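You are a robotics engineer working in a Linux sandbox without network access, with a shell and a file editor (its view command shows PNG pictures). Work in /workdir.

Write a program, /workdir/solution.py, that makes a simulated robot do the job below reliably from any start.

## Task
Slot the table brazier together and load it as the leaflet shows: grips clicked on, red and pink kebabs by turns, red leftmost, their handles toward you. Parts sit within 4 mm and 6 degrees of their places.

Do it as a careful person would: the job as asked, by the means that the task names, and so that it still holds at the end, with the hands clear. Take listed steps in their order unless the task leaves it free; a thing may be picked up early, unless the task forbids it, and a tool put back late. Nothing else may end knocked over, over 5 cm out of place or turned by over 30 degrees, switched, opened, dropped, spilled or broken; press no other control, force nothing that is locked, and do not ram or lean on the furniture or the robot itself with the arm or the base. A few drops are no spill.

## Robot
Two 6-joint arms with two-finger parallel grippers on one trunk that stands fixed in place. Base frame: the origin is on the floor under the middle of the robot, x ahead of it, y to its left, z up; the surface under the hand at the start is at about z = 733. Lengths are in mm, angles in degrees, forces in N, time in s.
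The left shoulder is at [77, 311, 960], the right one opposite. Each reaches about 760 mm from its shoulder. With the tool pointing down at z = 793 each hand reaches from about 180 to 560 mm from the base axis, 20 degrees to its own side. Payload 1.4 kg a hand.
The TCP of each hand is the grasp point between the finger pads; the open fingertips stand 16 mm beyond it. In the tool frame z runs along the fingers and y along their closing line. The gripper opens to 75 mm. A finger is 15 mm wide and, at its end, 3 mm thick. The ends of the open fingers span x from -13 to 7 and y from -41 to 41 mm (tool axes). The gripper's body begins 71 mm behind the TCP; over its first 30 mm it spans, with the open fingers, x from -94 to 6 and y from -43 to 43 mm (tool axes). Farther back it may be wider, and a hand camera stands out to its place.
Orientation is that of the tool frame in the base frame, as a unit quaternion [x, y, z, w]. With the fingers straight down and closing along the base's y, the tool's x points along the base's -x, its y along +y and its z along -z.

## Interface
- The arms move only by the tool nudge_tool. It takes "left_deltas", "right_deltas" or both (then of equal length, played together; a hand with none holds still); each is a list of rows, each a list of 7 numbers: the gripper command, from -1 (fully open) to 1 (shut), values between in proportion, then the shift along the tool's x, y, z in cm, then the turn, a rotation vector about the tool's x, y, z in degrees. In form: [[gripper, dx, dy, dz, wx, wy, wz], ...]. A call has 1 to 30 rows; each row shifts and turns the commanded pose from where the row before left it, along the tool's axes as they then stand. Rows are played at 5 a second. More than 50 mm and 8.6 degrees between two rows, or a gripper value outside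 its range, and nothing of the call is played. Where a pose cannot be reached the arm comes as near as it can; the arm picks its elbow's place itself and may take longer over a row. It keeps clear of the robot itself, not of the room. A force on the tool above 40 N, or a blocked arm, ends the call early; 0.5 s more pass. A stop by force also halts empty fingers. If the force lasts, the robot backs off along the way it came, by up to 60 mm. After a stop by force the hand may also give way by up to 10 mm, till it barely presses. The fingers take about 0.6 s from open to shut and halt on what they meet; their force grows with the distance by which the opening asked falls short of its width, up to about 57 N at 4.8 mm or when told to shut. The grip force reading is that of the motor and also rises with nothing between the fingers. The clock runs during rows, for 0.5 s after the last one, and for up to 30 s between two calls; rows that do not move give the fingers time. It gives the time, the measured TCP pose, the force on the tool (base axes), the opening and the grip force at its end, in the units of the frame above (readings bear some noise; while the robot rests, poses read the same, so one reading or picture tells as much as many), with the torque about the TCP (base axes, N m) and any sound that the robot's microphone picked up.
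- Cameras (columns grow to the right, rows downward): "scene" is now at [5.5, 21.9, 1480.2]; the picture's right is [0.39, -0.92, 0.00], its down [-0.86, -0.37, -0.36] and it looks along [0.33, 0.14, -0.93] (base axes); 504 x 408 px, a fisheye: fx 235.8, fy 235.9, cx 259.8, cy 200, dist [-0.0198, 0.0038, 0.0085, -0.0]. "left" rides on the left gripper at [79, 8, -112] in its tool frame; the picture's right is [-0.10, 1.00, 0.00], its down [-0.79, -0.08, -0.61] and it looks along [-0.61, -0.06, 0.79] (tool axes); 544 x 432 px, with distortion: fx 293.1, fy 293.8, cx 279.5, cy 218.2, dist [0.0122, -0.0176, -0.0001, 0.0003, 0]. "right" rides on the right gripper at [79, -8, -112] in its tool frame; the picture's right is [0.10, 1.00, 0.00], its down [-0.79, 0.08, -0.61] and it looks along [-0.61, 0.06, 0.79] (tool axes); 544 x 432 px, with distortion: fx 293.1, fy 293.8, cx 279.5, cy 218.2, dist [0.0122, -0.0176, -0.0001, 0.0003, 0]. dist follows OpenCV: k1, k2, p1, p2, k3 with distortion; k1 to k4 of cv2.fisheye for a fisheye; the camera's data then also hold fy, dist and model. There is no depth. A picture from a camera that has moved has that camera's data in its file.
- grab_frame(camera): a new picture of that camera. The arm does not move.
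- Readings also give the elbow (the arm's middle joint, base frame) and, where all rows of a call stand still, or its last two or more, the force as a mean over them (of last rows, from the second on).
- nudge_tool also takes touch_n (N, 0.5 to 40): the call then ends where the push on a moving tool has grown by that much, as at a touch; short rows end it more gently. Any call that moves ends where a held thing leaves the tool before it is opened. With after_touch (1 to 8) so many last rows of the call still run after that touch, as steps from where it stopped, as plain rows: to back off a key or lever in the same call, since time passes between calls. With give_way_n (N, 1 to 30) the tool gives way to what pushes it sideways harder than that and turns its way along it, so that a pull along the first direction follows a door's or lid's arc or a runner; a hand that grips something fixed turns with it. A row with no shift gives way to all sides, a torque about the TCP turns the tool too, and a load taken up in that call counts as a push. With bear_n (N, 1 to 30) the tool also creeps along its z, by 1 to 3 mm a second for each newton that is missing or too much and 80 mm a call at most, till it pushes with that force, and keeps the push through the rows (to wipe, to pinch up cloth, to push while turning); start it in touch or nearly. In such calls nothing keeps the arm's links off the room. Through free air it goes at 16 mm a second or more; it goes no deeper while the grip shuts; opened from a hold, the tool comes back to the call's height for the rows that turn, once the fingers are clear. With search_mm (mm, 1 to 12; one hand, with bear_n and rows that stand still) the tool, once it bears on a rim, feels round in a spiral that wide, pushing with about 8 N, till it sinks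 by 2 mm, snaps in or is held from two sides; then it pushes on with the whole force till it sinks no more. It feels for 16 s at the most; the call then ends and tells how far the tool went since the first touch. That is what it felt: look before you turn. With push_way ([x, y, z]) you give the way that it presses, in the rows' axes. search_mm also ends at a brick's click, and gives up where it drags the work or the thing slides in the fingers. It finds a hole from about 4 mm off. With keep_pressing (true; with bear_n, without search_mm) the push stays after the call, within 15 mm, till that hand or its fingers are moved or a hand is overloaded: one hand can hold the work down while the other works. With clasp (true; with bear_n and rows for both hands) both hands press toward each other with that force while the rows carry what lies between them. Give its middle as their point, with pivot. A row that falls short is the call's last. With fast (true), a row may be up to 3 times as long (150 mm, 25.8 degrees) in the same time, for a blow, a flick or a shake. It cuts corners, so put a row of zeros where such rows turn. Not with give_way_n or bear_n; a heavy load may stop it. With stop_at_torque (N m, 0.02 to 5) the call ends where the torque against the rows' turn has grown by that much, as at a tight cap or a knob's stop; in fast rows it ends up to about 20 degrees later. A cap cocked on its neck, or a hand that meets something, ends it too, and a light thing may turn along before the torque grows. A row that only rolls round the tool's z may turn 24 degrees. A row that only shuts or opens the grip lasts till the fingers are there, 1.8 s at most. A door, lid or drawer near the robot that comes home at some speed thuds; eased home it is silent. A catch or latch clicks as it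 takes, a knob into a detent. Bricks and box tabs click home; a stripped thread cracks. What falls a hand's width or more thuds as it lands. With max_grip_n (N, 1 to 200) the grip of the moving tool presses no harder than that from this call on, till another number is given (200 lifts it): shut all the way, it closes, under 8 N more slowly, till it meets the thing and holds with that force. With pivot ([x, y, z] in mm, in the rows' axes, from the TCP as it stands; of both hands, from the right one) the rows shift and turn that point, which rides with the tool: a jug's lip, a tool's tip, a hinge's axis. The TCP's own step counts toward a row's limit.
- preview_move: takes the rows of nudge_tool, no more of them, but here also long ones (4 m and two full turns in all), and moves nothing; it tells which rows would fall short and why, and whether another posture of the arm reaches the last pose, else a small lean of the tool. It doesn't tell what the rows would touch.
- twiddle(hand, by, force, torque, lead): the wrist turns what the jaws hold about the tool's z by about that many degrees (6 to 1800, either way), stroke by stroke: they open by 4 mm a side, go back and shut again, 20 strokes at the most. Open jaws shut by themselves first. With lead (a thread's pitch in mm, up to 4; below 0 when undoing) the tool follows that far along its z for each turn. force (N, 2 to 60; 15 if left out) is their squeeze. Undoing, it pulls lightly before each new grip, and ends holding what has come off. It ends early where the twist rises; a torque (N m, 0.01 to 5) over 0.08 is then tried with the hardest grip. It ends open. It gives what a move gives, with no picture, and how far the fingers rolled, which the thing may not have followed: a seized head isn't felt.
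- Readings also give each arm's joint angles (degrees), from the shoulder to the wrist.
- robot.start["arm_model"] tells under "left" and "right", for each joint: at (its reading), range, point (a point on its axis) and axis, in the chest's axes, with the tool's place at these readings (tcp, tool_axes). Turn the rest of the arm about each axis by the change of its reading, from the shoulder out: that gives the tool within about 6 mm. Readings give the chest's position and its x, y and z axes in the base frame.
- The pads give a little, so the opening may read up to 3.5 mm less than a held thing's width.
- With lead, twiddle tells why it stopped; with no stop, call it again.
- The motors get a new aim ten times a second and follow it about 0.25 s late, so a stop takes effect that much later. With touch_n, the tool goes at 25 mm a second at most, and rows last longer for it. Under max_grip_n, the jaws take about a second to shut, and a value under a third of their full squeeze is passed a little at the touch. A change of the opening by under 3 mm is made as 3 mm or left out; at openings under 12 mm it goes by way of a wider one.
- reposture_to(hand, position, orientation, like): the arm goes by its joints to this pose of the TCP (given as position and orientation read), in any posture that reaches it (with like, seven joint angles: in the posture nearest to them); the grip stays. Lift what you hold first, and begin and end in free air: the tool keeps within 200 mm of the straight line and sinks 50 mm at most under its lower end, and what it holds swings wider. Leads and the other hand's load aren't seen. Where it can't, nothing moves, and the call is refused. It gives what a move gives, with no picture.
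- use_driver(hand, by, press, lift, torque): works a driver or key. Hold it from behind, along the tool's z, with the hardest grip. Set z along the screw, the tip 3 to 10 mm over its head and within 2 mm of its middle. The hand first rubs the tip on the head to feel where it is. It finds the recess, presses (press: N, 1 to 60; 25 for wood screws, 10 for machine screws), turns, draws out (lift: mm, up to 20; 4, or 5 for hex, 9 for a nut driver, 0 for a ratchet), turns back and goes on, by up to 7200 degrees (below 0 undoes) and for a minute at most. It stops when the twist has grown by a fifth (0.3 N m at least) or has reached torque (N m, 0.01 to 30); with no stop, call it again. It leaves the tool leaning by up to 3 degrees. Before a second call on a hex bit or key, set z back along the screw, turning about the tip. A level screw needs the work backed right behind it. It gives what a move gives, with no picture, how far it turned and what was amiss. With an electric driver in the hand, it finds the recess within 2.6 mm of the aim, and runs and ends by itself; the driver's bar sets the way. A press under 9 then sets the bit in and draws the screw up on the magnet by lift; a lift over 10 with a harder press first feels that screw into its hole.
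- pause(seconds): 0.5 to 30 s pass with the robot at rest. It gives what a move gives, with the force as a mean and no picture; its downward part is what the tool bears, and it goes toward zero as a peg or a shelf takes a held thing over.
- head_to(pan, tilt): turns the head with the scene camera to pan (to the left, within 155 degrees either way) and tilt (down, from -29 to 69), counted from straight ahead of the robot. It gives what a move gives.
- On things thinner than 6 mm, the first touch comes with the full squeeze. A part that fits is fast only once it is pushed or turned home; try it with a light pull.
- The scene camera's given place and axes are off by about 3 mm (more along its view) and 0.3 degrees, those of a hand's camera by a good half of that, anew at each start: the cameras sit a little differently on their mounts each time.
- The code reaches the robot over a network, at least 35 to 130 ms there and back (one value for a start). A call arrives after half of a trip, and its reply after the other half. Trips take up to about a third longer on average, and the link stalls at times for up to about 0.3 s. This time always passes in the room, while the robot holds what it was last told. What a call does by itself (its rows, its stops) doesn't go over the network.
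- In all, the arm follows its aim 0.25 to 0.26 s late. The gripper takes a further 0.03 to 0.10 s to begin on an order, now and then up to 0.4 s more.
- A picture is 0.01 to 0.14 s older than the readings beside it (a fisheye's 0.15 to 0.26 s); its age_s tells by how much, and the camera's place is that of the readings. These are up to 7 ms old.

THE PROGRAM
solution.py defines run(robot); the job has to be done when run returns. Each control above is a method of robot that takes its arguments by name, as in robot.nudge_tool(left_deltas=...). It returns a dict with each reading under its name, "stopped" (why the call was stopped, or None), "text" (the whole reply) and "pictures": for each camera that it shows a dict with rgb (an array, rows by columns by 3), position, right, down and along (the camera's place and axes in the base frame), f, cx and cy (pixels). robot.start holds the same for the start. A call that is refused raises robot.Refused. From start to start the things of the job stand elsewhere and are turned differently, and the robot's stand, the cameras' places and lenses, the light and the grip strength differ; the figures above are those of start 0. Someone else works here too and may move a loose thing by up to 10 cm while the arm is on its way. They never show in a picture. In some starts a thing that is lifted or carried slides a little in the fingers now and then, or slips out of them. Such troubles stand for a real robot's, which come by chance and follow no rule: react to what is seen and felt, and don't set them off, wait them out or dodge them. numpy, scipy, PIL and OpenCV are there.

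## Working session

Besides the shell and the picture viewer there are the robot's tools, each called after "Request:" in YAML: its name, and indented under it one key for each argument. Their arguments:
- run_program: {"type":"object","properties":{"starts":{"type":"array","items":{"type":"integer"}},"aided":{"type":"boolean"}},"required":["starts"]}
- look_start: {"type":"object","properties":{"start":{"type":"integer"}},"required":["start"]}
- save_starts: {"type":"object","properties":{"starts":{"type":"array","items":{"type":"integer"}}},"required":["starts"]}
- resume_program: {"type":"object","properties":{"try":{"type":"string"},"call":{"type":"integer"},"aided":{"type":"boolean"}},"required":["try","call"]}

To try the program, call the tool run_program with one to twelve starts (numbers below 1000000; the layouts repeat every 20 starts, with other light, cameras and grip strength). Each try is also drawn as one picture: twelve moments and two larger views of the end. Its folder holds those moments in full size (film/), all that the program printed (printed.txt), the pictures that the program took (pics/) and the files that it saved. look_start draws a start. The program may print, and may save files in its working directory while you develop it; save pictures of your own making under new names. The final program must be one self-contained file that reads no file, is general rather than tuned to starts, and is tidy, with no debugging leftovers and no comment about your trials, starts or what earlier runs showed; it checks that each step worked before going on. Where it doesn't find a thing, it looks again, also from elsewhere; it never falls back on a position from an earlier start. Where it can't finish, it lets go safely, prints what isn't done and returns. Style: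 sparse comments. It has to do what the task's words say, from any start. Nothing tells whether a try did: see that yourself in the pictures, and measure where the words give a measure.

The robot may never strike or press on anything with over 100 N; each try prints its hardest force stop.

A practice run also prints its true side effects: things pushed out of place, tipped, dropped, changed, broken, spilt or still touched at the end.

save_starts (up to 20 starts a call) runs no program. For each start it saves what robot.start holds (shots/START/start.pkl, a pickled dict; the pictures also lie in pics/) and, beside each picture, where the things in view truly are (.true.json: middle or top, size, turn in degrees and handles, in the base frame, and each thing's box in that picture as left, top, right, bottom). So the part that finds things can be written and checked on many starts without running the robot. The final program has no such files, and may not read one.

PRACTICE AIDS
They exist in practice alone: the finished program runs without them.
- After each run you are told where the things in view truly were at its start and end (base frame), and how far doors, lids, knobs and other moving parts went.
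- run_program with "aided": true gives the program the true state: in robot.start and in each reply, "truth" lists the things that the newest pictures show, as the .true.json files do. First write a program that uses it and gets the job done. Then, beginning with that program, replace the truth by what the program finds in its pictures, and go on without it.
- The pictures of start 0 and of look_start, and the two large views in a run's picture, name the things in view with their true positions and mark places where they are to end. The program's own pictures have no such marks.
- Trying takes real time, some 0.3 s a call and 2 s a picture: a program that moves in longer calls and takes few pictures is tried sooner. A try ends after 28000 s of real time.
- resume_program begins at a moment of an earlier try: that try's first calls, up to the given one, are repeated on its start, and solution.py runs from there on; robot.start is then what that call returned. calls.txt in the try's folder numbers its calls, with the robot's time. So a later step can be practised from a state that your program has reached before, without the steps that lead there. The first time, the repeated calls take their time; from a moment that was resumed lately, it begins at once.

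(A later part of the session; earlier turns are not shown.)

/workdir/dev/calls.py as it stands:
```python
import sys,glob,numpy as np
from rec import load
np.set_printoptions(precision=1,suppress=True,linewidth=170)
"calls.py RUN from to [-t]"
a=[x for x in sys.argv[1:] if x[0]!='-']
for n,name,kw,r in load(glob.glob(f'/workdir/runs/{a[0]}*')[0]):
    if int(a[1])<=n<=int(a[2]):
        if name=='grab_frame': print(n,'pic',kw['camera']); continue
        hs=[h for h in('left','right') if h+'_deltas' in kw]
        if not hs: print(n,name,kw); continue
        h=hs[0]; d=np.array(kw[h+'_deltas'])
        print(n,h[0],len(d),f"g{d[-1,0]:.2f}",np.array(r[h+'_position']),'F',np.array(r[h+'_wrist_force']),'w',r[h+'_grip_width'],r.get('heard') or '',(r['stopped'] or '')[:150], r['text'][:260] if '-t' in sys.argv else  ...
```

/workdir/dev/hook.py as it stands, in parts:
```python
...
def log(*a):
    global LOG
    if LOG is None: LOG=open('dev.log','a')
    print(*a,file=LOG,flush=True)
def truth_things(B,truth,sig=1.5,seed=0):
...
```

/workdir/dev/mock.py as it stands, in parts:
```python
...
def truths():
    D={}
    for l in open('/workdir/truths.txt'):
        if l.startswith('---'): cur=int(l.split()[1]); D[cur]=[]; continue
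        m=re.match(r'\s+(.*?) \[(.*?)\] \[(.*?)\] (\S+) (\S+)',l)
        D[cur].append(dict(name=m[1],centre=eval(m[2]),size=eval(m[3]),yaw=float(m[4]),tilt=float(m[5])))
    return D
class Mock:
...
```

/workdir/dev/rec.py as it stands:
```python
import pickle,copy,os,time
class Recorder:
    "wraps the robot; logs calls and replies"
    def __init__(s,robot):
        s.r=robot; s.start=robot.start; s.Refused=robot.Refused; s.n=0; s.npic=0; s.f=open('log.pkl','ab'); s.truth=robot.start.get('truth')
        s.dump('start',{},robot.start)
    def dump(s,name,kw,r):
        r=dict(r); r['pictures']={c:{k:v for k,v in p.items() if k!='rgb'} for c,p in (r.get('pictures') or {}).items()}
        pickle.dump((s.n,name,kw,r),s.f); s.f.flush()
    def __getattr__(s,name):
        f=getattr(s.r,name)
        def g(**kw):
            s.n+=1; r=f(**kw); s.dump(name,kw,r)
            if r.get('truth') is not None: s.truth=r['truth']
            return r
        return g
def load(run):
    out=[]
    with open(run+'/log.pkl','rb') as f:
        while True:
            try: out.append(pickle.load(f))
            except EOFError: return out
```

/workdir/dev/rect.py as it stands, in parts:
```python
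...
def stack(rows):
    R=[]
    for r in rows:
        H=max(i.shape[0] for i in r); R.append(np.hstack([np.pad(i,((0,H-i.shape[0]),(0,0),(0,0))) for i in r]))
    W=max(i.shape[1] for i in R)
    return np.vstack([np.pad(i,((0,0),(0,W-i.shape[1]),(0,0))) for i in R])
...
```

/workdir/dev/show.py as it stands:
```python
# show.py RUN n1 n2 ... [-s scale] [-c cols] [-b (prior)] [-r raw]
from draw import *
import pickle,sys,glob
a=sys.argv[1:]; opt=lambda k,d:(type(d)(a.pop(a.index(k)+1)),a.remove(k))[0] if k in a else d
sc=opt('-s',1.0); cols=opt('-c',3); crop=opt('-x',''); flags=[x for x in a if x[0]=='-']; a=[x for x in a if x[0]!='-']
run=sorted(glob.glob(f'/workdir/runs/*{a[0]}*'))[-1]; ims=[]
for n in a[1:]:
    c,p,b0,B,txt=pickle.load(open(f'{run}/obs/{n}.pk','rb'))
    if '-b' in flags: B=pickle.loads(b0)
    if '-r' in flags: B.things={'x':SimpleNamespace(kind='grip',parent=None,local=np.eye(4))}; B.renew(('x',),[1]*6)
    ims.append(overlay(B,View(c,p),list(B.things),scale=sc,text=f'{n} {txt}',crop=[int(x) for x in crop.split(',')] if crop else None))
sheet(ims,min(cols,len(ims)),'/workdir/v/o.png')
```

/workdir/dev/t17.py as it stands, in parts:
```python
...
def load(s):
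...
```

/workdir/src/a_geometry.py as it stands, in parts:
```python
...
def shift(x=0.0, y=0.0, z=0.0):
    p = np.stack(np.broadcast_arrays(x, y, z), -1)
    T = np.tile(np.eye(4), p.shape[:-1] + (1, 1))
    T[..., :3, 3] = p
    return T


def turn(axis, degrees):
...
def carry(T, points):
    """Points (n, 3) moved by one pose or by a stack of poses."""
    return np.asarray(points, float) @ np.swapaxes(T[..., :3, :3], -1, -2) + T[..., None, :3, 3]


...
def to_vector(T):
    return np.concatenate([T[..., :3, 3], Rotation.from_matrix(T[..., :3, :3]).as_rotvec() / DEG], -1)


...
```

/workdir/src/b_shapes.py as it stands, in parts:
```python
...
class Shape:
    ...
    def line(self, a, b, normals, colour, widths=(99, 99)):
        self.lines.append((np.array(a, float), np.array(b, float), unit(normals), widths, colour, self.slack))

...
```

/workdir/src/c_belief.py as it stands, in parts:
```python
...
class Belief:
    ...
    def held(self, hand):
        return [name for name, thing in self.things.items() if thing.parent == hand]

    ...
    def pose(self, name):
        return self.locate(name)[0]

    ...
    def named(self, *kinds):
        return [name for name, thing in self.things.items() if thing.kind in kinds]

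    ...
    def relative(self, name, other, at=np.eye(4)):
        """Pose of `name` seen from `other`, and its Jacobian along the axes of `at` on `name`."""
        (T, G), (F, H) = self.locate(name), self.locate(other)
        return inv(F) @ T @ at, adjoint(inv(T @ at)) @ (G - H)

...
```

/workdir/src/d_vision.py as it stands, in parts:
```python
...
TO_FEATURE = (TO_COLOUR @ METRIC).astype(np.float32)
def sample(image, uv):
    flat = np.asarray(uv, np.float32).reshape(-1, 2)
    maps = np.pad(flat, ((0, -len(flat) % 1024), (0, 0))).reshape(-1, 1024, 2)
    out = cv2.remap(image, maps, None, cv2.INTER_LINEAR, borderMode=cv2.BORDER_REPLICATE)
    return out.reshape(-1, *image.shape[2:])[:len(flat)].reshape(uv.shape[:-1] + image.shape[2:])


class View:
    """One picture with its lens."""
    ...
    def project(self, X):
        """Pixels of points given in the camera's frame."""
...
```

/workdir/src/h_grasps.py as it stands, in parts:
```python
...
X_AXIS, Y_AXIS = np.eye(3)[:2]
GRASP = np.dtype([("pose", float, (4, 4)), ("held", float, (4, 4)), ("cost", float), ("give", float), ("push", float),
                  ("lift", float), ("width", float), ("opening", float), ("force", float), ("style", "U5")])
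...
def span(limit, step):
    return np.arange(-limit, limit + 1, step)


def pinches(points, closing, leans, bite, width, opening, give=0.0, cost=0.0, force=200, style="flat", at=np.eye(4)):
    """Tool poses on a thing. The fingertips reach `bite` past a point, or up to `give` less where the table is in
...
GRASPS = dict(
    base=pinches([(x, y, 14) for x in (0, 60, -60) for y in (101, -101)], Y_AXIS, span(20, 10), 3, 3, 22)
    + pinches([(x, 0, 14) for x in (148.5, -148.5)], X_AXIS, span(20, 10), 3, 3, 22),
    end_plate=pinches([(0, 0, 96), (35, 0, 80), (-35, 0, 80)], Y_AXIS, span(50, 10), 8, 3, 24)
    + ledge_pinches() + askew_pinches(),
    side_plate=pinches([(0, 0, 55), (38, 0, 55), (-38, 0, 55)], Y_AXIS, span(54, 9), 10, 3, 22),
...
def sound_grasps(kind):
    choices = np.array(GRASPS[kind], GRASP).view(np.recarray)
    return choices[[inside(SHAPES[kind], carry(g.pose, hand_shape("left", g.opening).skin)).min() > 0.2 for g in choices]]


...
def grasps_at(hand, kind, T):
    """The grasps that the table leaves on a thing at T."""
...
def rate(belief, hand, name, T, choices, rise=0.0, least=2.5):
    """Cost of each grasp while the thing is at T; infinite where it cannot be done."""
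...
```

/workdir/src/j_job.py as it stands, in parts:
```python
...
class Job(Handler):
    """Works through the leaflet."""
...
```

View /workdir/runs/040_start20/film.png

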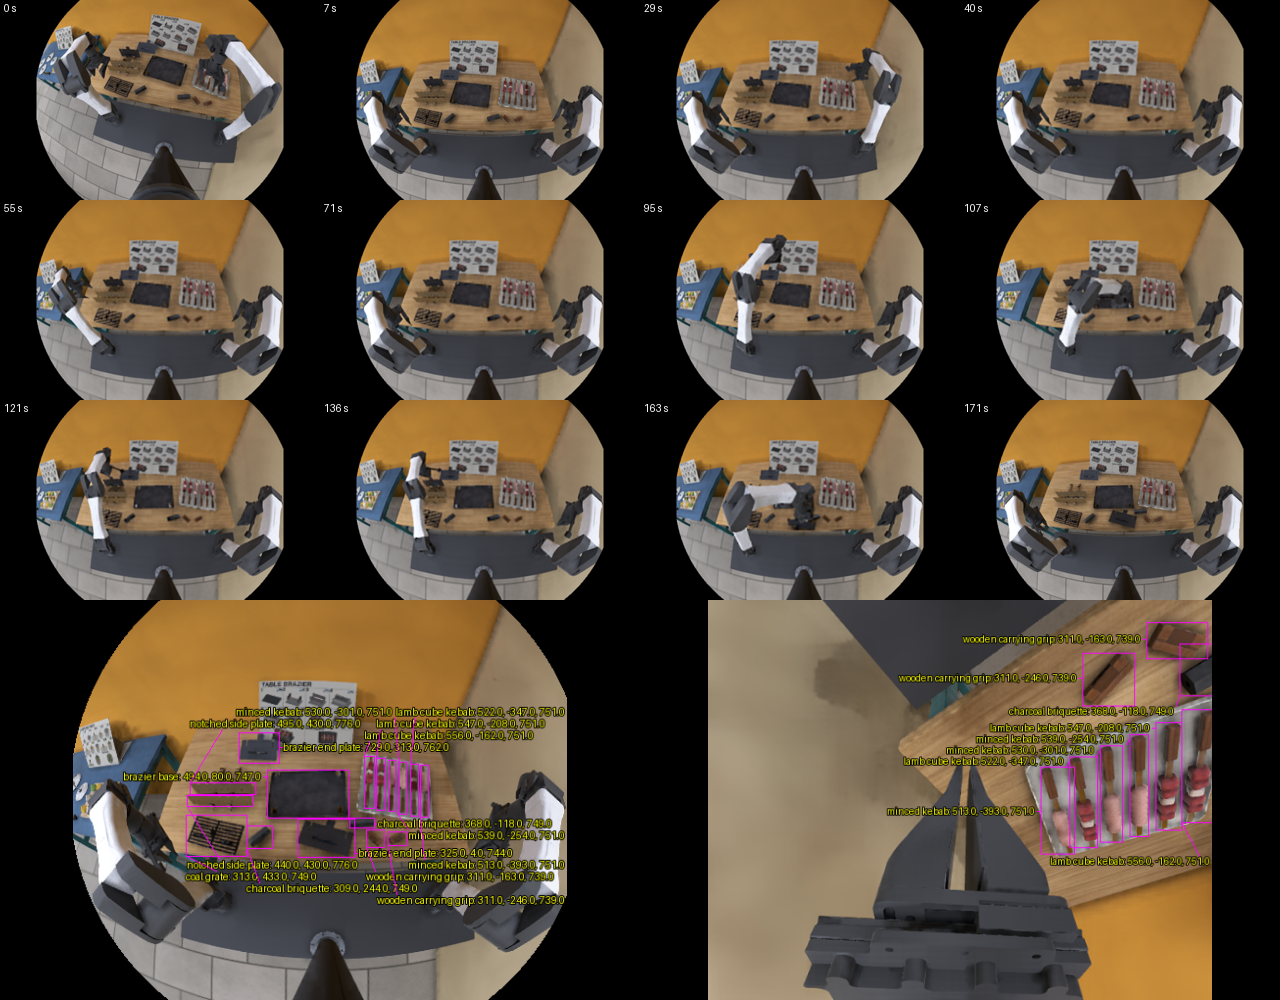

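```bash
cd /workdir/dev; python3 calls.py 040_start20 58 82 | cut -c1-150; python3 calls.py 040_start38 103 108 | cut -c1-150; sed -n '/^RACK_PITCH/,$p' ../src/b_shapes.py; sed -n '/^LINKS/,/^def arm_spheres/p' ../src/a_geometry.py
```

```text
58 pic left
59 l 3 g0.36 [607.7 430.9 880.3] F [7.  1.1 0.6] w 24.9   
60 l 3 g0.36 [607.5 431.4 866. ] F [0.9 0.5 1.1] w 24.9   
61 l 1 g1.00 [598.3 431.1 864.2] F [ 5.3 -0.9  6.8] w 3.4   
62 l 8 g1.00 [601.3 426.9 868.7] F [15.5  3.3 -0.8] w 3.1  stopped in row 6 (left hand): the force on the tool passed its limit at 40 N (the readings 
63 l 9 g1.00 [604.5 423.  870.2] F [15.6  3.6 -2. ] w 2.8  stopped in row 6 (left hand): the force on the tool passed its limit at 40 N (the readings 
64 l 21 g1.00 [601.2 429.7 871.2] F [-5.9 -1.6 -9. ] w 3.1  stopped in row 3 (left hand): the force on the tool passed its limit at 40 N (the readings
65 l 7 g1.00 [608.6 421.  880.8] F [ -2.   -4.4 -35.5] w 2.8   
66 l 22 g1.00 [609.5 420.7 875.5] F [ -7.1  -1.2 -10.2] w 2.8  stopped in row 2 (left hand): the force on the tool passed its limit at 40 N (the readi
67 l 2 g1.00 [609.4 420.4 875.2] F [ -4.9  -1.8 -10.2] w 2.8   
68 l 22 g1.00 [604.9 427.2 875. ] F [-12.4  -2.3 -10.9] w 3.1  stopped in row 4 (left hand): the force on the tool passed its limit at 40 N (the readi
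69 l 3 g1.00 [610.4 420.8 880.2] F [ -0.2  -6.3 -23.1] w 3.1   
70 l 22 g1.00 [611.5 424.2 880.1] F [-5.8 -1.3 -8.2] w 3.1  stopped in row 3 (left hand): the force on the tool passed its limit at 40 N (the readings
71 l 2 g1.00 [611.7 423.7 879.8] F [ 9.9  1.8 -3.8] w 3.1   
72 l 22 g1.00 [605.3 436.  880. ] F [-11.   -4.9  -9.9] w 3.4  stopped in row 4 (left hand): the force on the tool passed its limit at 40 N (the readi
73 l 2 g1.00 [605.2 436.3 879.8] F [-6.3 -4.1 -8. ] w 3.4   
74 l 21 g1.00 [599.  447.3 880.2] F [ -7.7  -3.8 -11.4] w 3.9  stopped in row 4 (left hand): the force on the tool passed its limit at 40 N (the readi
75 l 7 g1.00 [607.2 444.  891.8] F [ 21.2   0.6 -24. ] w 3.6   
76 l 21 g1.00 [609.6 443.  889.2] F [ 9.   2.  -1.2] w 3.4  stopped in row 2 (left hand): the force on the tool passed its limit at 44 N (the readings
77 l 2 g1.00 [609.5 442.3 888.7] F [-1.5 -3.2 -6.8] w 3.4   
78 l 7 g1.00 [601.  443.6 882.7] F [-0.6  0.6 -8. ] w 2.8  stopped in row 6 (left hand): the force on the tool passed its limit at 40 N (the readings 
79 l 30 g1.00 [256.1  -1.4 932.2] F [ 2.1 -2.8 -2.4] w 2.8   
80 l 1 g1.00 [256.   -1.4 932.2] F [ 2.8 -2.8 -3.9] w 2.8   
81 l 2 g1.00 [255.7  14.8 918.7] F [ 5.  -3.5 -4.1] w 2.8   
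82 pic left
103 pic left
104 l 2 g0.36 [603.1 331.5 892.3] F [ 7.7  0.  -0.2] w 24.8   
105 l 3 g0.36 [604.  330.3 872.9] F [0.5 0.6 2. ] w 24.8   
106 l 3 g0.36 [603.1 331.8 860.4] F [ 0.6 -0.9  1.7] w 24.8   
107 l 1 g1.00 [594.9 331.1 859.9] F [-1.3 -0.6  6.4] w 5.3   
108 l 8 g1.00 [594.2 332.2 907.7] F [-7.4 -0.5 -8.1] w 2.5   
RACK_PITCH, RACK_FLOOR = 55.0, 6.0


def rack_shape():
    s = Shape()
    for x in (-40, 40):
        s.block((x - 9, x + 9), (-28, 3 * RACK_PITCH + 28), (0, RACK_FLOOR), ANY)
        for k in range(4):
            s.block((x - 9, x + 9), (k * RACK_PITCH - 11, k * RACK_PITCH + 11), (RACK_FLOOR, 22), ANY)
    return s.finish(30)


def leaflet_shape():
    s = Shape()
    s.prism(mirrored([(210, 0), (210, 306)]), (-5, 0), WHITE, turn("x", 59), solid=True, ends=(1,))
    s.solid([(x, y, z) for x in (-210, 210) for y, z in ((5, 0), (160, 0), (160, 250))], WHITE)
    return s.finish(60)


SHAPES = dict(base=base_shape(), end_plate=end_plate_shape(), side_plate=side_plate_shape(), grate=grate_shape(),
              briquette=briquette_shape(), grip=grip_shape(), red_kebab=kebab_shape(RED, 14.4),
              pink_kebab=kebab_shape(PINK, 11.9), tray=tray_shape(), rack=rack_shape(), leaflet=leaflet_shape())

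# Corners of the finger on the +y side, with its pad at y = 0.
FINGER_OUTER = np.array([[6.4, 2.2, 16], [6.2, 6.9, -9.7], [7.3, 18.5, -41.5], [7.8, 22.1, -51.7]])
FINGER_BACK = np.array([[-5.2, 0, 15.8], [-17.6, 0, 1.6], [-33.4, 1.2, -14.5]])


@functools.lru_cache(maxsize=200)
def hand_shape(hand, opening):
    s = Shape()
    for a in (1, -1):
        def moved(points):
            return (np.array(points, float) + (0, opening / 2, 0)) * (1, a, 1)
        s.solid(moved([(x, y, z) for z, thick, back in ((16, 3, -5.5), (-10, 6.5, -33))
                       for x in (6.5, back) for y in (0, thick)]), DARK)
        s.solid(moved([(x, y, z) for z, thick, back in ((-10, 6.5, -33), (-53, 23, -80))
                       for x in (6.5, back) for y in (0, thick)]), DARK)
        s.solid(moved(list(itertools.product((-94, 6.5), (-35 if a == SIDE[hand] else 2, 23), (-70, -53)))), DARK)
        for p, q in zip(FINGER_OUTER, FINGER_OUTER[1:]):
            s.line(*moved([p, q]), ((1, 0, 0), (0, a, 0.2)), DARK)
        for p, q in zip(FINGER_BACK, FINGER_BACK[1:]):
            s.line(*moved([p, q]), ((0, -a, 0), (-0.7, 0, 0.7)), DARK)
    s.block((-94, 10), (-43, 43), (-82, -68), DARK)
    s.block((-94, -73), (-20, 20), (-103, -82), DARK)
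    s.solid([(x, y, z) for x, y in circle(31, 8, -44) for z in (-195, -82)], DARK)
    s.body = len(s.solids)
    s.block((73, 99), (8 * SIDE[hand] - 13, 8 * SIDE[hand] + 13), (-132, -106), DARK)
    s.block((-15, 73), (-8, 8), (-145, -125), DARK)
    return s.finish(10)
LINKS = [("z", None), ("y", shift(20)), ("y", shift(z=UPPER_ARM)), ("y", shift(FOREARM[0], 0, FOREARM[1])),
         ("z", shift(WRIST)), ("x", shift())]
FLANGE = turn("y", 90) @ shift(HAND[0], 0, HAND[1])
DOWN = turn("y", 180)


def shoulder(hand):
    return np.array([60.0, 300.0 * SIDE[hand], 960.0])


def chain(hand, joints):
    """Frames of the six joints, then of the tool."""
    T, frames = shift(*shoulder(hand)), []
    for k, (axis, link) in enumerate(LINKS):
        T = (T if link is None else T @ link) @ turn(axis, joints[..., k])
        frames.append(T)
    return frames + [T @ FLANGE]


def forward(hand, joints):
    return chain(hand, joints)[-1]


def backward(hand, T):
    """Joint angles for tool poses, and how much farther the arm could stretch."""
    F = T @ inv(FLANGE)
    w = F[..., :3, 3] - shoulder(hand)
    pan = np.arctan2(w[..., 1], w[..., 0]) / DEG
    M = turn("z", -pan) @ F
    pitch = np.arctan2(-M[..., 2, 0], M[..., 0, 0])
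    r = np.hypot(w[..., 0], w[..., 1]) - 20 - WRIST * np.cos(pitch)
    z = w[..., 2] + WRIST * np.sin(pitch)
    fore = np.hypot(*FOREARM)
    cosine = (r * r + z * z - UPPER_ARM ** 2 - fore ** 2) / (2 * UPPER_ARM * fore)
    bend = np.arccos(np.clip(cosine, -1, 1))
    lift = np.arctan2(r, z) - np.arctan2(fore * np.sin(bend), UPPER_ARM + fore * np.cos(bend))
    elbow = bend - np.arctan2(*FOREARM)
    joints = np.stack([pan * DEG, lift, elbow, pitch - lift - elbow, np.arcsin(np.clip(M[..., 1, 0], -1, 1)),
                       np.arctan2(-M[..., 1, 2], M[..., 1, 1])], -1) / DEG
    return joints, UPPER_ARM + fore - np.hypot(r, z)


ARM_RADII = np.array([55, 55, 55, 50, 48, 45, 42, 40, 38, 36])


def arm_spheres(hand, tools):
```

```bash
cd /workdir/dev; cat t9.py | head -50; grep -n "UPPER_ARM\b.*=\|^LIMITS\|^HAND\b" ../src/a_geometry.py | head; sed -n '/def true_pose/,/^def /p' draw.py
```

```text
# whole job on the kinematic mock
from mock import *
import i_handling,j_job
from j_job import *
D=truths(); V='-v' in sys.argv
class Fake(Job):
    def observe(s,c,focus=(),extra=3): s.pics+=1; return {n:SimpleNamespace(ok=True,moved=False,seen=99,quality=1,step=0) for n in focus}
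    def close_on(s,hand,name,g):
        s.robot.w[hand]=g.width; s.asked[hand]=g.width; s.grasp[hand]=g; s.belief.put(name,s.belief.things[name].kind,inv(g.held),[.1]*6,hand); s.story+=hand[0].upper(); return True
    def lead(s,hand,j): return j*0
    def aim_camera(s,*a,**k): return False
    view=None
    def check(s): pass
    def press(s,h): return True
    def let_go(s,hand,name,parent=None):
        Job.let_go(s,hand,name,parent)
        if parent: s.belief.things[name].local=s.belief.relative(s._place.on,'base')[0]@s._place.pose; s.story+=f'{s._place.spot[1]} '
        else: s.story+='_'
    def put(s,hand,name,place): s._place=place; Job.put(s,hand,name,place)
if V: i_handling.note=j_job.note=lambda *a:print('>>',*a) if a[0] in('choose','put','relay','slide') else None
for s in [int(a) for a in sys.argv[1:] if a[0]!='-']:
    R=Fake(Mock(s)); B=R.belief; truth_things(B,D[s]); R.pics=0; R.story=''; t=time.time(); R.calibrated=set(HANDS); R.inspected=set(B.things)
    try:
        for k in HANDS: R.park(k)
        for k in range(70):
            if R.step(): break
        else: R.story+='LOOP'
    except Exception as e:
        R.story+=f' !!{e!r}'
        if V:
            from t12 import why
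            P=next(filter(None,map(R.places,STAGES))); k=P[0].stage.kind
            for h in HANDS:
                for n in R.at_hand(k):
                    if not B.things[n].parent: print('pick',n); why(B,h,n,B.pose(n),grasps_at(h,k,B.pose(n)),top=3)
                for p in P: print('seat'); why(B,h,n,B.pose('base')@p.pose,grasps(k),p.stage.rise,4)
    print(s,B.pose('base')[:2,3],round(wrap(heading(B.pose('base'))-90,180)),R.story,f'calls {R.robot.n} pics {R.pics} {time.time()-t:.0f}s',flush=True)
107:LIMITS = np.array([[-148, -88, -80, -88, -88, -118], [148, 118, 85, 88, 88, 118]], float)
108:UPPER_ARM, FOREARM, WRIST, HAND = 264.0, (245.0, 60.0), 74.0, (44.0, 166.3)
def true_pose(t):
    k=KIND[t['name']]; T=shift(*t['centre'])@turn('z',t['yaw'])@turn('x',t['tilt'])
    if 'kebab' in k: T=T@turn('z',90)
    return k,T@shift(*-SHAPES[k].middle)
```

```bash
cd /workdir/dev; cat mock.py; sed -n '/^def place_end_plates/,/^def pocket/p' ../src/e_search.py
```

```text
# kinematic stand-in for the robot: rows are played exactly, pictures are not looked at
from hook import *
import hook,re
def truths():
    D={}
    for l in open('/workdir/truths.txt'):
        if l.startswith('---'): cur=int(l.split()[1]); D[cur]=[]; continue
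        m=re.match(r'\s+(.*?) \[(.*?)\] \[(.*?)\] (\S+) (\S+)',l)
        D[cur].append(dict(name=m[1],centre=eval(m[2]),size=eval(m[3]),yaw=float(m[4]),tilt=float(m[5])))
    return D
class Mock:
    Refused=RuntimeError
    def __init__(s,start):
        s.start=pickle.load(open(f'/workdir/shots/{start}/start.pkl','rb')); s.n=0; s.rows=0
        s.T={h:tool_of(s.start,h) for h in HANDS}; s.w={h:75. for h in HANDS}; s.width=lambda h:0
    def reply(s):
        r=dict(stopped=None,text='',clock=s.rows/5)
        for h in HANDS:
            r.update({h+'_position':s.T[h][:3,3].copy(),h+'_orientation':Rotation.from_matrix(s.T[h][:3,:3]).as_quat(),h+'_grip_width':s.w[h],h+'_wrist_force':[0,0,0],h+'_gripper_force':0})
        return r
    def nudge_tool(s,**kw):
        s.n+=1
        for h in HANDS:
            for r in kw.get(h+'_deltas',[]):
                v=np.array(r[1:])*(10,10,10,1,1,1); assert norm(v[:3])<=50 and norm(v[3:])<=8.6,v
                s.T[h]=s.T[h]@from_vector(v); s.w[h]=max((1-r[0])*37.5,s.width(h)); s.rows+=1
        return s.reply()
    def head_to(s,**kw): s.n+=1; return s.reply()
    def pause(s,**kw): s.n+=1; return s.reply()
def place_end_plates(belief, shots, names, rng):
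    """Enters the end plates, each in turn with the other one known. Returns how well each agrees."""
    agreement = dict.fromkeys(names, 0.0)
    for name in names * len(names):
        if agreement[name] < 0.55:
            belief.things.pop(name, None)
            for T, _ in propose(belief, shots, "end_plate", rng, True)[:1]:
                enter(belief, name, "end_plate", T, 5, True)
                agreement[name] = recall(belief, shots, name)
    return agreement


def pocket_side(belief, shot, name):
```

```bash
cd /workdir/dev; cat > t32.py <<'E'
# feasibility of end-plate grasps
from mock import *
from j_job import *
D=truths()
tab=np.array([r for z in (104,) for at in turn("x",[0,90,-90]) for r in pinches([(0,0,0)],X_AXIS,span(60,5),4,30,46,3,style="edge",at=shift(z=z)@at)],GRASP).view(np.recarray)
import h_grasps
old=list(GRASPS['end_plate'])
for s in range(20):
    R=Job(Mock(s)); B=R.belief; truth_things(B,D[s])
    for h in HANDS: B.joints[h]=PARKED[h]
    out=[]
    for n in B.named('end_plate'):
        T=B.pose(n); txt=f"tab{carry(T,[(0,0,104)])[0].round()} ledge{carry(T,[(0,0,33)])[0,:2].round()}"
        other=[m for m in B.named('end_plate') if m!=n][0]; keep=None
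        if T[2,2]<.9 and B.pose(other)[2,2]>.9: keep=B.things.pop(other)
        GRASPS['end_plate']=old; sound_grasps.cache_clear()
        ch=grasps_at('left','end_plate',T); c=rate(B,'left',n,T,ch)+ch.cost; k=c.argmin()
        txt+=f" old {ch.style[k]} {c[k]:.1f} skew{np.arccos(min(1,abs((ch.pose[k][:3,1]@ch.held[k][:3,1]))))/DEG:.0f}"
        GRASPS['end_plate']=[tuple(r) for r in tab]; sound_grasps.cache_clear()
        ch=grasps_at('left','end_plate',T); c=rate(B,'left',n,T,ch)+ch.cost; k=c.argmin()
        txt+=f" tab {c[k]:.1f} tilt{np.arccos(-(T@ch.pose[k])[2,2])/DEG:.0f}"
        if keep: B.things[other]=keep
        out.append(txt)
    print(s,' | '.join(out).replace('. ',' ').replace('.]',']'))
E
python3 t32.py
```

```text
0 tab[605 430 842] ledge[605 430] old askew 6.1 skew10 tab 1.0 tilt30 | tab[766 310 780] ledge[703 315] old ledge 3.4 skew5 tab 2.9 tilt61
1 tab[550 280 842] ledge[550 280] old flat 1.4 skew0 tab 0.5 tilt20 | tab[606 352 738] ledge[668 385] old ledge 3.7 skew10 tab inf tilt39
2 tab[500 330 842] ledge[500 330] old flat 0.4 skew0 tab 0.4 tilt10 | tab[641 252 744] ledge[622 319] old ledge 3.6 skew5 tab inf tilt39
3 tab[550 430 842] ledge[550 430] old flat 0.9 skew0 tab 0.6 tilt20 | tab[793 445 738] ledge[724 430] old ledge 11.6 skew50 tab inf tilt39
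4 tab[500 430 842] ledge[500 430] old flat 0.5 skew0 tab 0.4 tilt15 | tab[589 484 742] ledge[659 479] old ledge 4.4 skew20 tab inf tilt35
5 tab[550 330 842] ledge[550 330] old flat 1.2 skew0 tab 0.5 tilt20 | tab[633 320 738] ledge[698 294] old ledge 4.3 skew15 tab inf tilt39
6 tab[500 430 842] ledge[500 430] old flat 0.5 skew0 tab 0.4 tilt15 | tab[640 360 740] ledge[573 377] old ledge 4.5 skew10 tab 1.4 tilt31
7 tab[500 480 842] ledge[500 480] old flat 0.6 skew0 tab 0.5 tilt15 | tab[555 480 842] ledge[555 480] old flat 1.2 skew0 tab 0.8 tilt25
8 tab[550 330 842] ledge[550 330] old flat 1.2 skew0 tab 0.5 tilt20 | tab[634 343 738] ledge[693 381] old ledge 4.2 skew15 tab inf tilt39
9 tab[550 380 842] ledge[550 380] old flat 1.0 skew0 tab 0.6 tilt20 | tab[690 328 738] ledge[709 396] old ledge 5.2 skew5 tab inf tilt39
10 tab[500 430 842] ledge[500 430] old flat 0.5 skew0 tab 0.4 tilt15 | tab[652 435 836] ledge[652 435] old flat 1.5 skew0 tab inf tilt60
11 tab[550 430 842] ledge[550 430] old flat 0.9 skew0 tab 0.6 tilt20 | tab[681 457 738] ledge[750 443] old ledge 8.0 skew35 tab inf tilt39
12 tab[500 330 842] ledge[500 330] old flat 0.4 skew0 tab 0.4 tilt10 | tab[709 297 738] ledge[639 299] old ledge 5.4 skew25 tab inf tilt39
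13 tab[484 408 842] ledge[484 408] old flat 0.4 skew0 tab 0.3 tilt10 | tab[657 475 738] ledge[713 432] old ledge 5.7 skew10 tab inf tilt39
14 tab[550 430 842] ledge[550 430] old flat 0.9 skew0 tab 0.6 tilt20 | tab[605 430 842] ledge[605 430] old askew 6.1 skew10 tab 1.0 tilt30
15 tab[550 380 842] ledge[550 380] old flat 1.0 skew0 tab 0.6 tilt20 | tab[644 388 738] ledge[707 420] old ledge 5.4 skew25 tab inf tilt39
16 tab[579 494 757] ledge[649 496] old ledge 4.8 skew20 tab 1.4 tilt23 | tab[704 390 740] ledge[634 388] old ledge 6.1 skew30 tab inf tilt42
17 tab[627 414 769] ledge[557 416] old ledge 2.5 skew5 tab 1.0 tilt31 | tab[625 443 738] ledge[695 441] old ledge 6.1 skew20 tab inf tilt39
18 tab[600 330 842] ledge[600 330] old askew 6.9 skew17 tab 0.9 tilt30 | tab[676 357 758] ledge[746 359] old ledge 11.8 skew50 tab inf tilt23
19 tab[550 380 842] ledge[550 380] old flat 1.0 skew0 tab 0.6 tilt20 | tab[648 399 738] ledge[716 416] old ledge 6.3 skew30 tab inf tilt39
```

```bash
cd /workdir/dev; python3 lg.py 040_start37 145 161 -p | grep "\[1"| cut -c1-150; python3 calls.py 040_start37 153 159 | cut -c1-130; python3 - <<'E'
from hook import *
from j_job import *
import pickle
for n in (115,130,145):
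    d=pickle.load(open(f'/workdir/runs/040_start37/ck{n}.pk','rb')); B=d['belief']
    for h in HANDS:
        for m in B.held(h): print(n,h,to_vector(inv(B.relative(m,h)[0])), to_vector(d['grasp'][h].pose))
E
python3 lg.py 040_start29 | cut -c1-150 | grep -B3 -A3 "lost sight" | head -70
```

```text
  [145] L T:18/85/2.1 r1:20/89/1.6 r2:15/85/0.7 E1*:34/73/1.1
  put end_plate1 left ('end_plate', 0) [1.8 inf]
  [147] L E2:20/41/1.7 E1*:34/73/0.4 B*:11/88/0.6
  blind [1.6 0.9 28.4 0.2 -0.2 0.1]
  [150] L E2:15/65/1.4 E1*:34/68/0.5 B*:11/91/1.0
  [151] R G:49/82/1.0 E1*:43/92/2.6 B*:15/90/1.7
  [161] R G:50/80/0.4 E1*:42/91/2.6
  choose ('left', 'end_plate1') flat [1.4 0. 103.9 179.3 0. -15.7] 0.9
153 l 2 g1.00 [450.1 209.3 842. ] F [-4.4  2.  -3.1] w 3.0   
154 l 2 g1.00 [450.  210.5 841.6] F [ 0.1  0.2 -4.1] w 3.0   
155 l 2 g1.00 [448.  210.4 839.7] F [ 3.4 -1.2 -5.4] w 3.0   
156 l 6 g1.00 [450.  210.5 827.9] F [-4.   1.1  4.5] w 3.0   
157 l 3 g1.00 [453.8 210.5 820.1] F [-4.9  1.8  5.4] w 3.0   
158 l 3 g1.00 [451.6 209.1 818.8] F [ 2.1  0.3 -6. ] w 3.0   
159 l 1 g0.36 [454.  208.  821.1] F [ 1.7 -0.6 -1.7] w 23.7   
115 left [ 1.8 30.3 32.4 90.1  0.8  1.1] [ 0.  22.4 25.6 60.   0.   0. ]
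130 right [ -5.7   0.1 101.9  -0.1 129.5   0.2] [ -6.1   0.  101.1   0.  130.    0. ]
145 left [  39.5   -0.1   86.1 -162.8   -0.1   76.7] [ 41.1   0.   85.1 163.1   0.  -76.1]
  end plates {'end_plate1': (0.5215101379607883), 'end_plate2': (0.7031579380060593)}
CK 41 clock 79 t=83
  slide [503.4 56.5] 96.91051639024379 [15. 23. 23. 18. 15. 13. 12. 11. 14. 16. 18. 17. 22. 29. 33. 33. 35. 35.] [2.1]
  !! f_motion.Lost: lost sight of briquette1 clear_away:286 pick:69 seize:56 confirm:20
CK 50 clock 106 t=106
  slide [495.2 48.5] 96.89504055249245 [15. 23. 23. 23. 23. 25. 20. 25. 22. 22. 13. 14. 10. 5. 9. 14. 30. 37. 39. 41. 42.] [1.9]
  at grasp [0.8 1.3 0.8]
--
  placed [0. -0.4 -0. 0.1 -0.2 0. ]
CK 329 S2 clock 522 t=522
  choose ('left', 'grate') flat [0. 2.2 26.7 118.7 118.7 -16.7] 1.4
  !! f_motion.Lost: lost sight of grate fetch:303 pick:69 seize:56 confirm:20
CK 338 S2 clock 538 t=535
  choose ('left', 'grate') flat [0. 2.2 26.7 118.7 118.7 -16.7] 1.7
  !! f_motion.Lost: lost sight of grate fetch:303 pick:69 seize:56 confirm:20
CK 346 S2 clock 549 t=544
  choose ('left', 'grate') flat [0. 2.2 26.7 118.7 118.7 -16.7] 2.2
  !! f_motion.Lost: lost sight of grate fetch:303 pick:69 seize:56 confirm:20
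CK 354 S2 clock 560 t=553
  choose ('left', 'grate') flat [0. 2.2 26.7 118.7 118.7 -16.7] 2.1
  !! f_motion.Lost: lost sight of grate fetch:303 pick:69 seize:56 confirm:20
CK 362 S2 clock 572 t=563
  choose ('left', 'grate') flat [0. 2.2 26.7 118.7 118.7 -16.7] 1.7
  at grasp [0.1 -0. -0.5]
```

```bash
cd /workdir/dev; python3 lg.py 040_start29 329 372 -p | grep "\[3"| cut -c1-150; python3 lg.py 040_start29 41 52 -p | grep "  \[[45]"| cut -c1-150; python3 show.py 040_start29 333 366 -s 1.3
```

```text
  [329] R E2:18/92/0.3 E1:23/90/0.5 S2*:55/84/1.1
  [333] L E2:19/83/2.9 B:9/79/0.7 G*:234/52/1.1
  [338] L G:159/79/1.5 B:11/98/0.7
  [341] L E2:20/70/1.7 B:10/80/1.0 G*:232/53/1.7
  [346] L G:156/72/1.4 B:11/67/0.6 E2:16/50/0.9
  [349] L E2:19/73/0.8 B:8/78/0.3 G*:234/54/2.7
  [354] L G:140/85/2.7 B:11/91/0.6 E2:15/50/1.0
  [357] L E2:19/74/1.6 B:9/87/0.3 G*:234/53/2.5
  [362] L G:128/63/0.7 S1:36/71/0.8 Q2:13/85/0.6 B:10/77/0.5
  [365] L E2:20/81/0.6 B:9/86/0.3 G*:237/55/2.2
  [372] L E2:20/72/1.1 B:9/86/0.2 G*:250/57/0.4
  [41] L G:113/84/0.8 S2:41/77/0.8 S1:38/74/0.7 Q2:15/91/0.3
  [45] R r1:22/93/0.4 T:17/94/0.6 E1:16/73/0.7 Q1*:29/3/0.0
  [50] R E1:22/77/0.8 T:19/95/1.1 p3:20/95/1.9 r1:22/95/1.1Traceback (most recent call last):
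  File "/workdir/dev/show.py", line 8, in <module>
    c,p,b0,B,txt=pickle.load(open(f'{run}/obs/{n}.pk','rb'))
                             ~~~~^^^^^^^^^^^^^^^^^^^^^^^^^^
FileNotFoundError: [Errno 2] No such file or directory: '/workdir/runs/040_start29/obs/366.pk'
```

```bash
cd /workdir/dev; python3 show.py 040_start29 333 -s 2.2 -x 100,0,544,432
```

```text
(no output)
```

View /workdir/v/o.png

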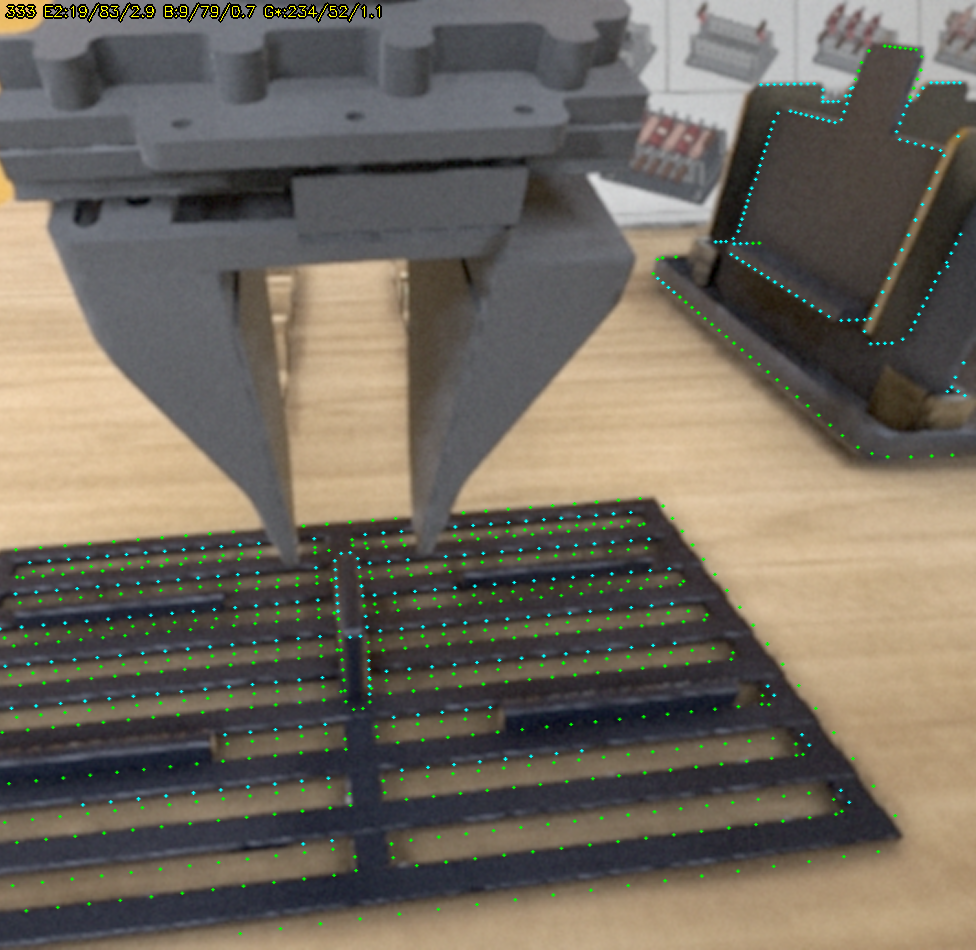

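```bash
cd /workdir/dev; cat > t33.py <<'E'
from hook import *
from j_job import *
import pickle
ims=[]
for run,n in (('040_start37',278),('040_start29',372),('040_start29',41),('040_start29',354)):
    c,p,b0,B,txt=pickle.load(open(f'/workdir/runs/{run}/obs/{n}.pk','rb')); v=View(c,p)
    x,y=np.meshgrid(np.arange(-125,125,.2),np.arange(-70,70,.2))
    X=np.stack([x,y,x*0+4],-1)
    uv=v.project(carry(inv(B.pose(v.key))@B.pose('grate'),X.reshape(-1,3))).reshape(*x.shape,2)
    im=np.clip(sample(v.rgb,uv)*1.3,0,255).astype('u1')[...,::-1].copy()
    for t in range(-120,121,10): cv2.line(im,(int((t+125)*5),0),(int((t+125)*5),15+10*(t%50==0)),(0,0,255),1)
    for t in range(-60,61,10): cv2.line(im,(0,int((t+70)*5)),(15+10*(t==0),int((t+70)*5)),(0,0,255),1)
    ims.append(im)
    g=np.log(sample(v.rgb,uv)+8)@TO_FEATURE
    for name,prof,axis in (('y',g[:,(np.abs(x[0])>12)&(np.abs(x[0])<32)].mean(1),y[:,0]),('x',g[(np.abs(np.abs(y[:,0])-47)<2)|(np.abs(np.abs(y[:,0])-7)<2)].mean(0),x[0])):
        d=np.gradient(prof[:,0]+prof[:,2]); a=np.abs(d); k=[i for i in range(6,len(a)-6) if a[i]==a[i-6:i+7].max() and a[i]>.35*a.max()]
        print(run,n,name,carry(inv(B.pose('grate')),[B.pose(v.key)[:3,3]])[0].round(),' '.join(f"{axis[i]:.1f}{'+' if d[i]>0 else '-'}" for i in k))
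cv2.imwrite('/workdir/v/o.png',np.vstack(ims[:2]))
E
python3 t33.py
```

```text
040_start37 278 y [-58. 157. 242.] -56.8- -50.8- -49.0+ -37.2- -35.4+ -21.6+ -7.8+ 5.8+ 19.6+ 33.2+ 38.4- 46.8+ 52.4- 60.4+
040_start37 278 x [-58. 157. 242.] -114.0- 3.8+ 102.8- 106.2- 111.0+
040_start29 372 y [  7. 111. 113.] -22.6+ -8.8+ -3.0- 5.0+ 10.8- 18.8+ 24.6- 32.6+ 38.6- 46.2+ 52.4- 59.8+
040_start29 372 x [  7. 111. 113.] -113.4- -104.8+ -3.4- 1.2+ 3.4+ 105.4- 113.4+
040_start29 41 y [172. -41. 307.] -57.8- -53.0+ -44.4- -39.2+ -30.6- -25.0+ -17.0- -10.8+ -3.2- 3.2+ 10.2- 17.0+ 23.8- 30.8+
040_start29 41 x [172. -41. 307.] -111.2- -104.0+ -13.2- 5.0+ 54.0-
040_start29 354 y [ -1.  52. 348.] -56.6- -52.6+ -43.0- -38.8+ -29.4- -25.0+ -15.8- -11.2+ -2.2- 2.4+ 11.6- 16.8+ 25.0- 30.8+ 39.0- 44.8+ 52.2- 58.6+
040_start29 354 x [ -1.  52. 348.] -111.8- -104.6+ -1.6- 2.4+ 105.8- 112.8+
```

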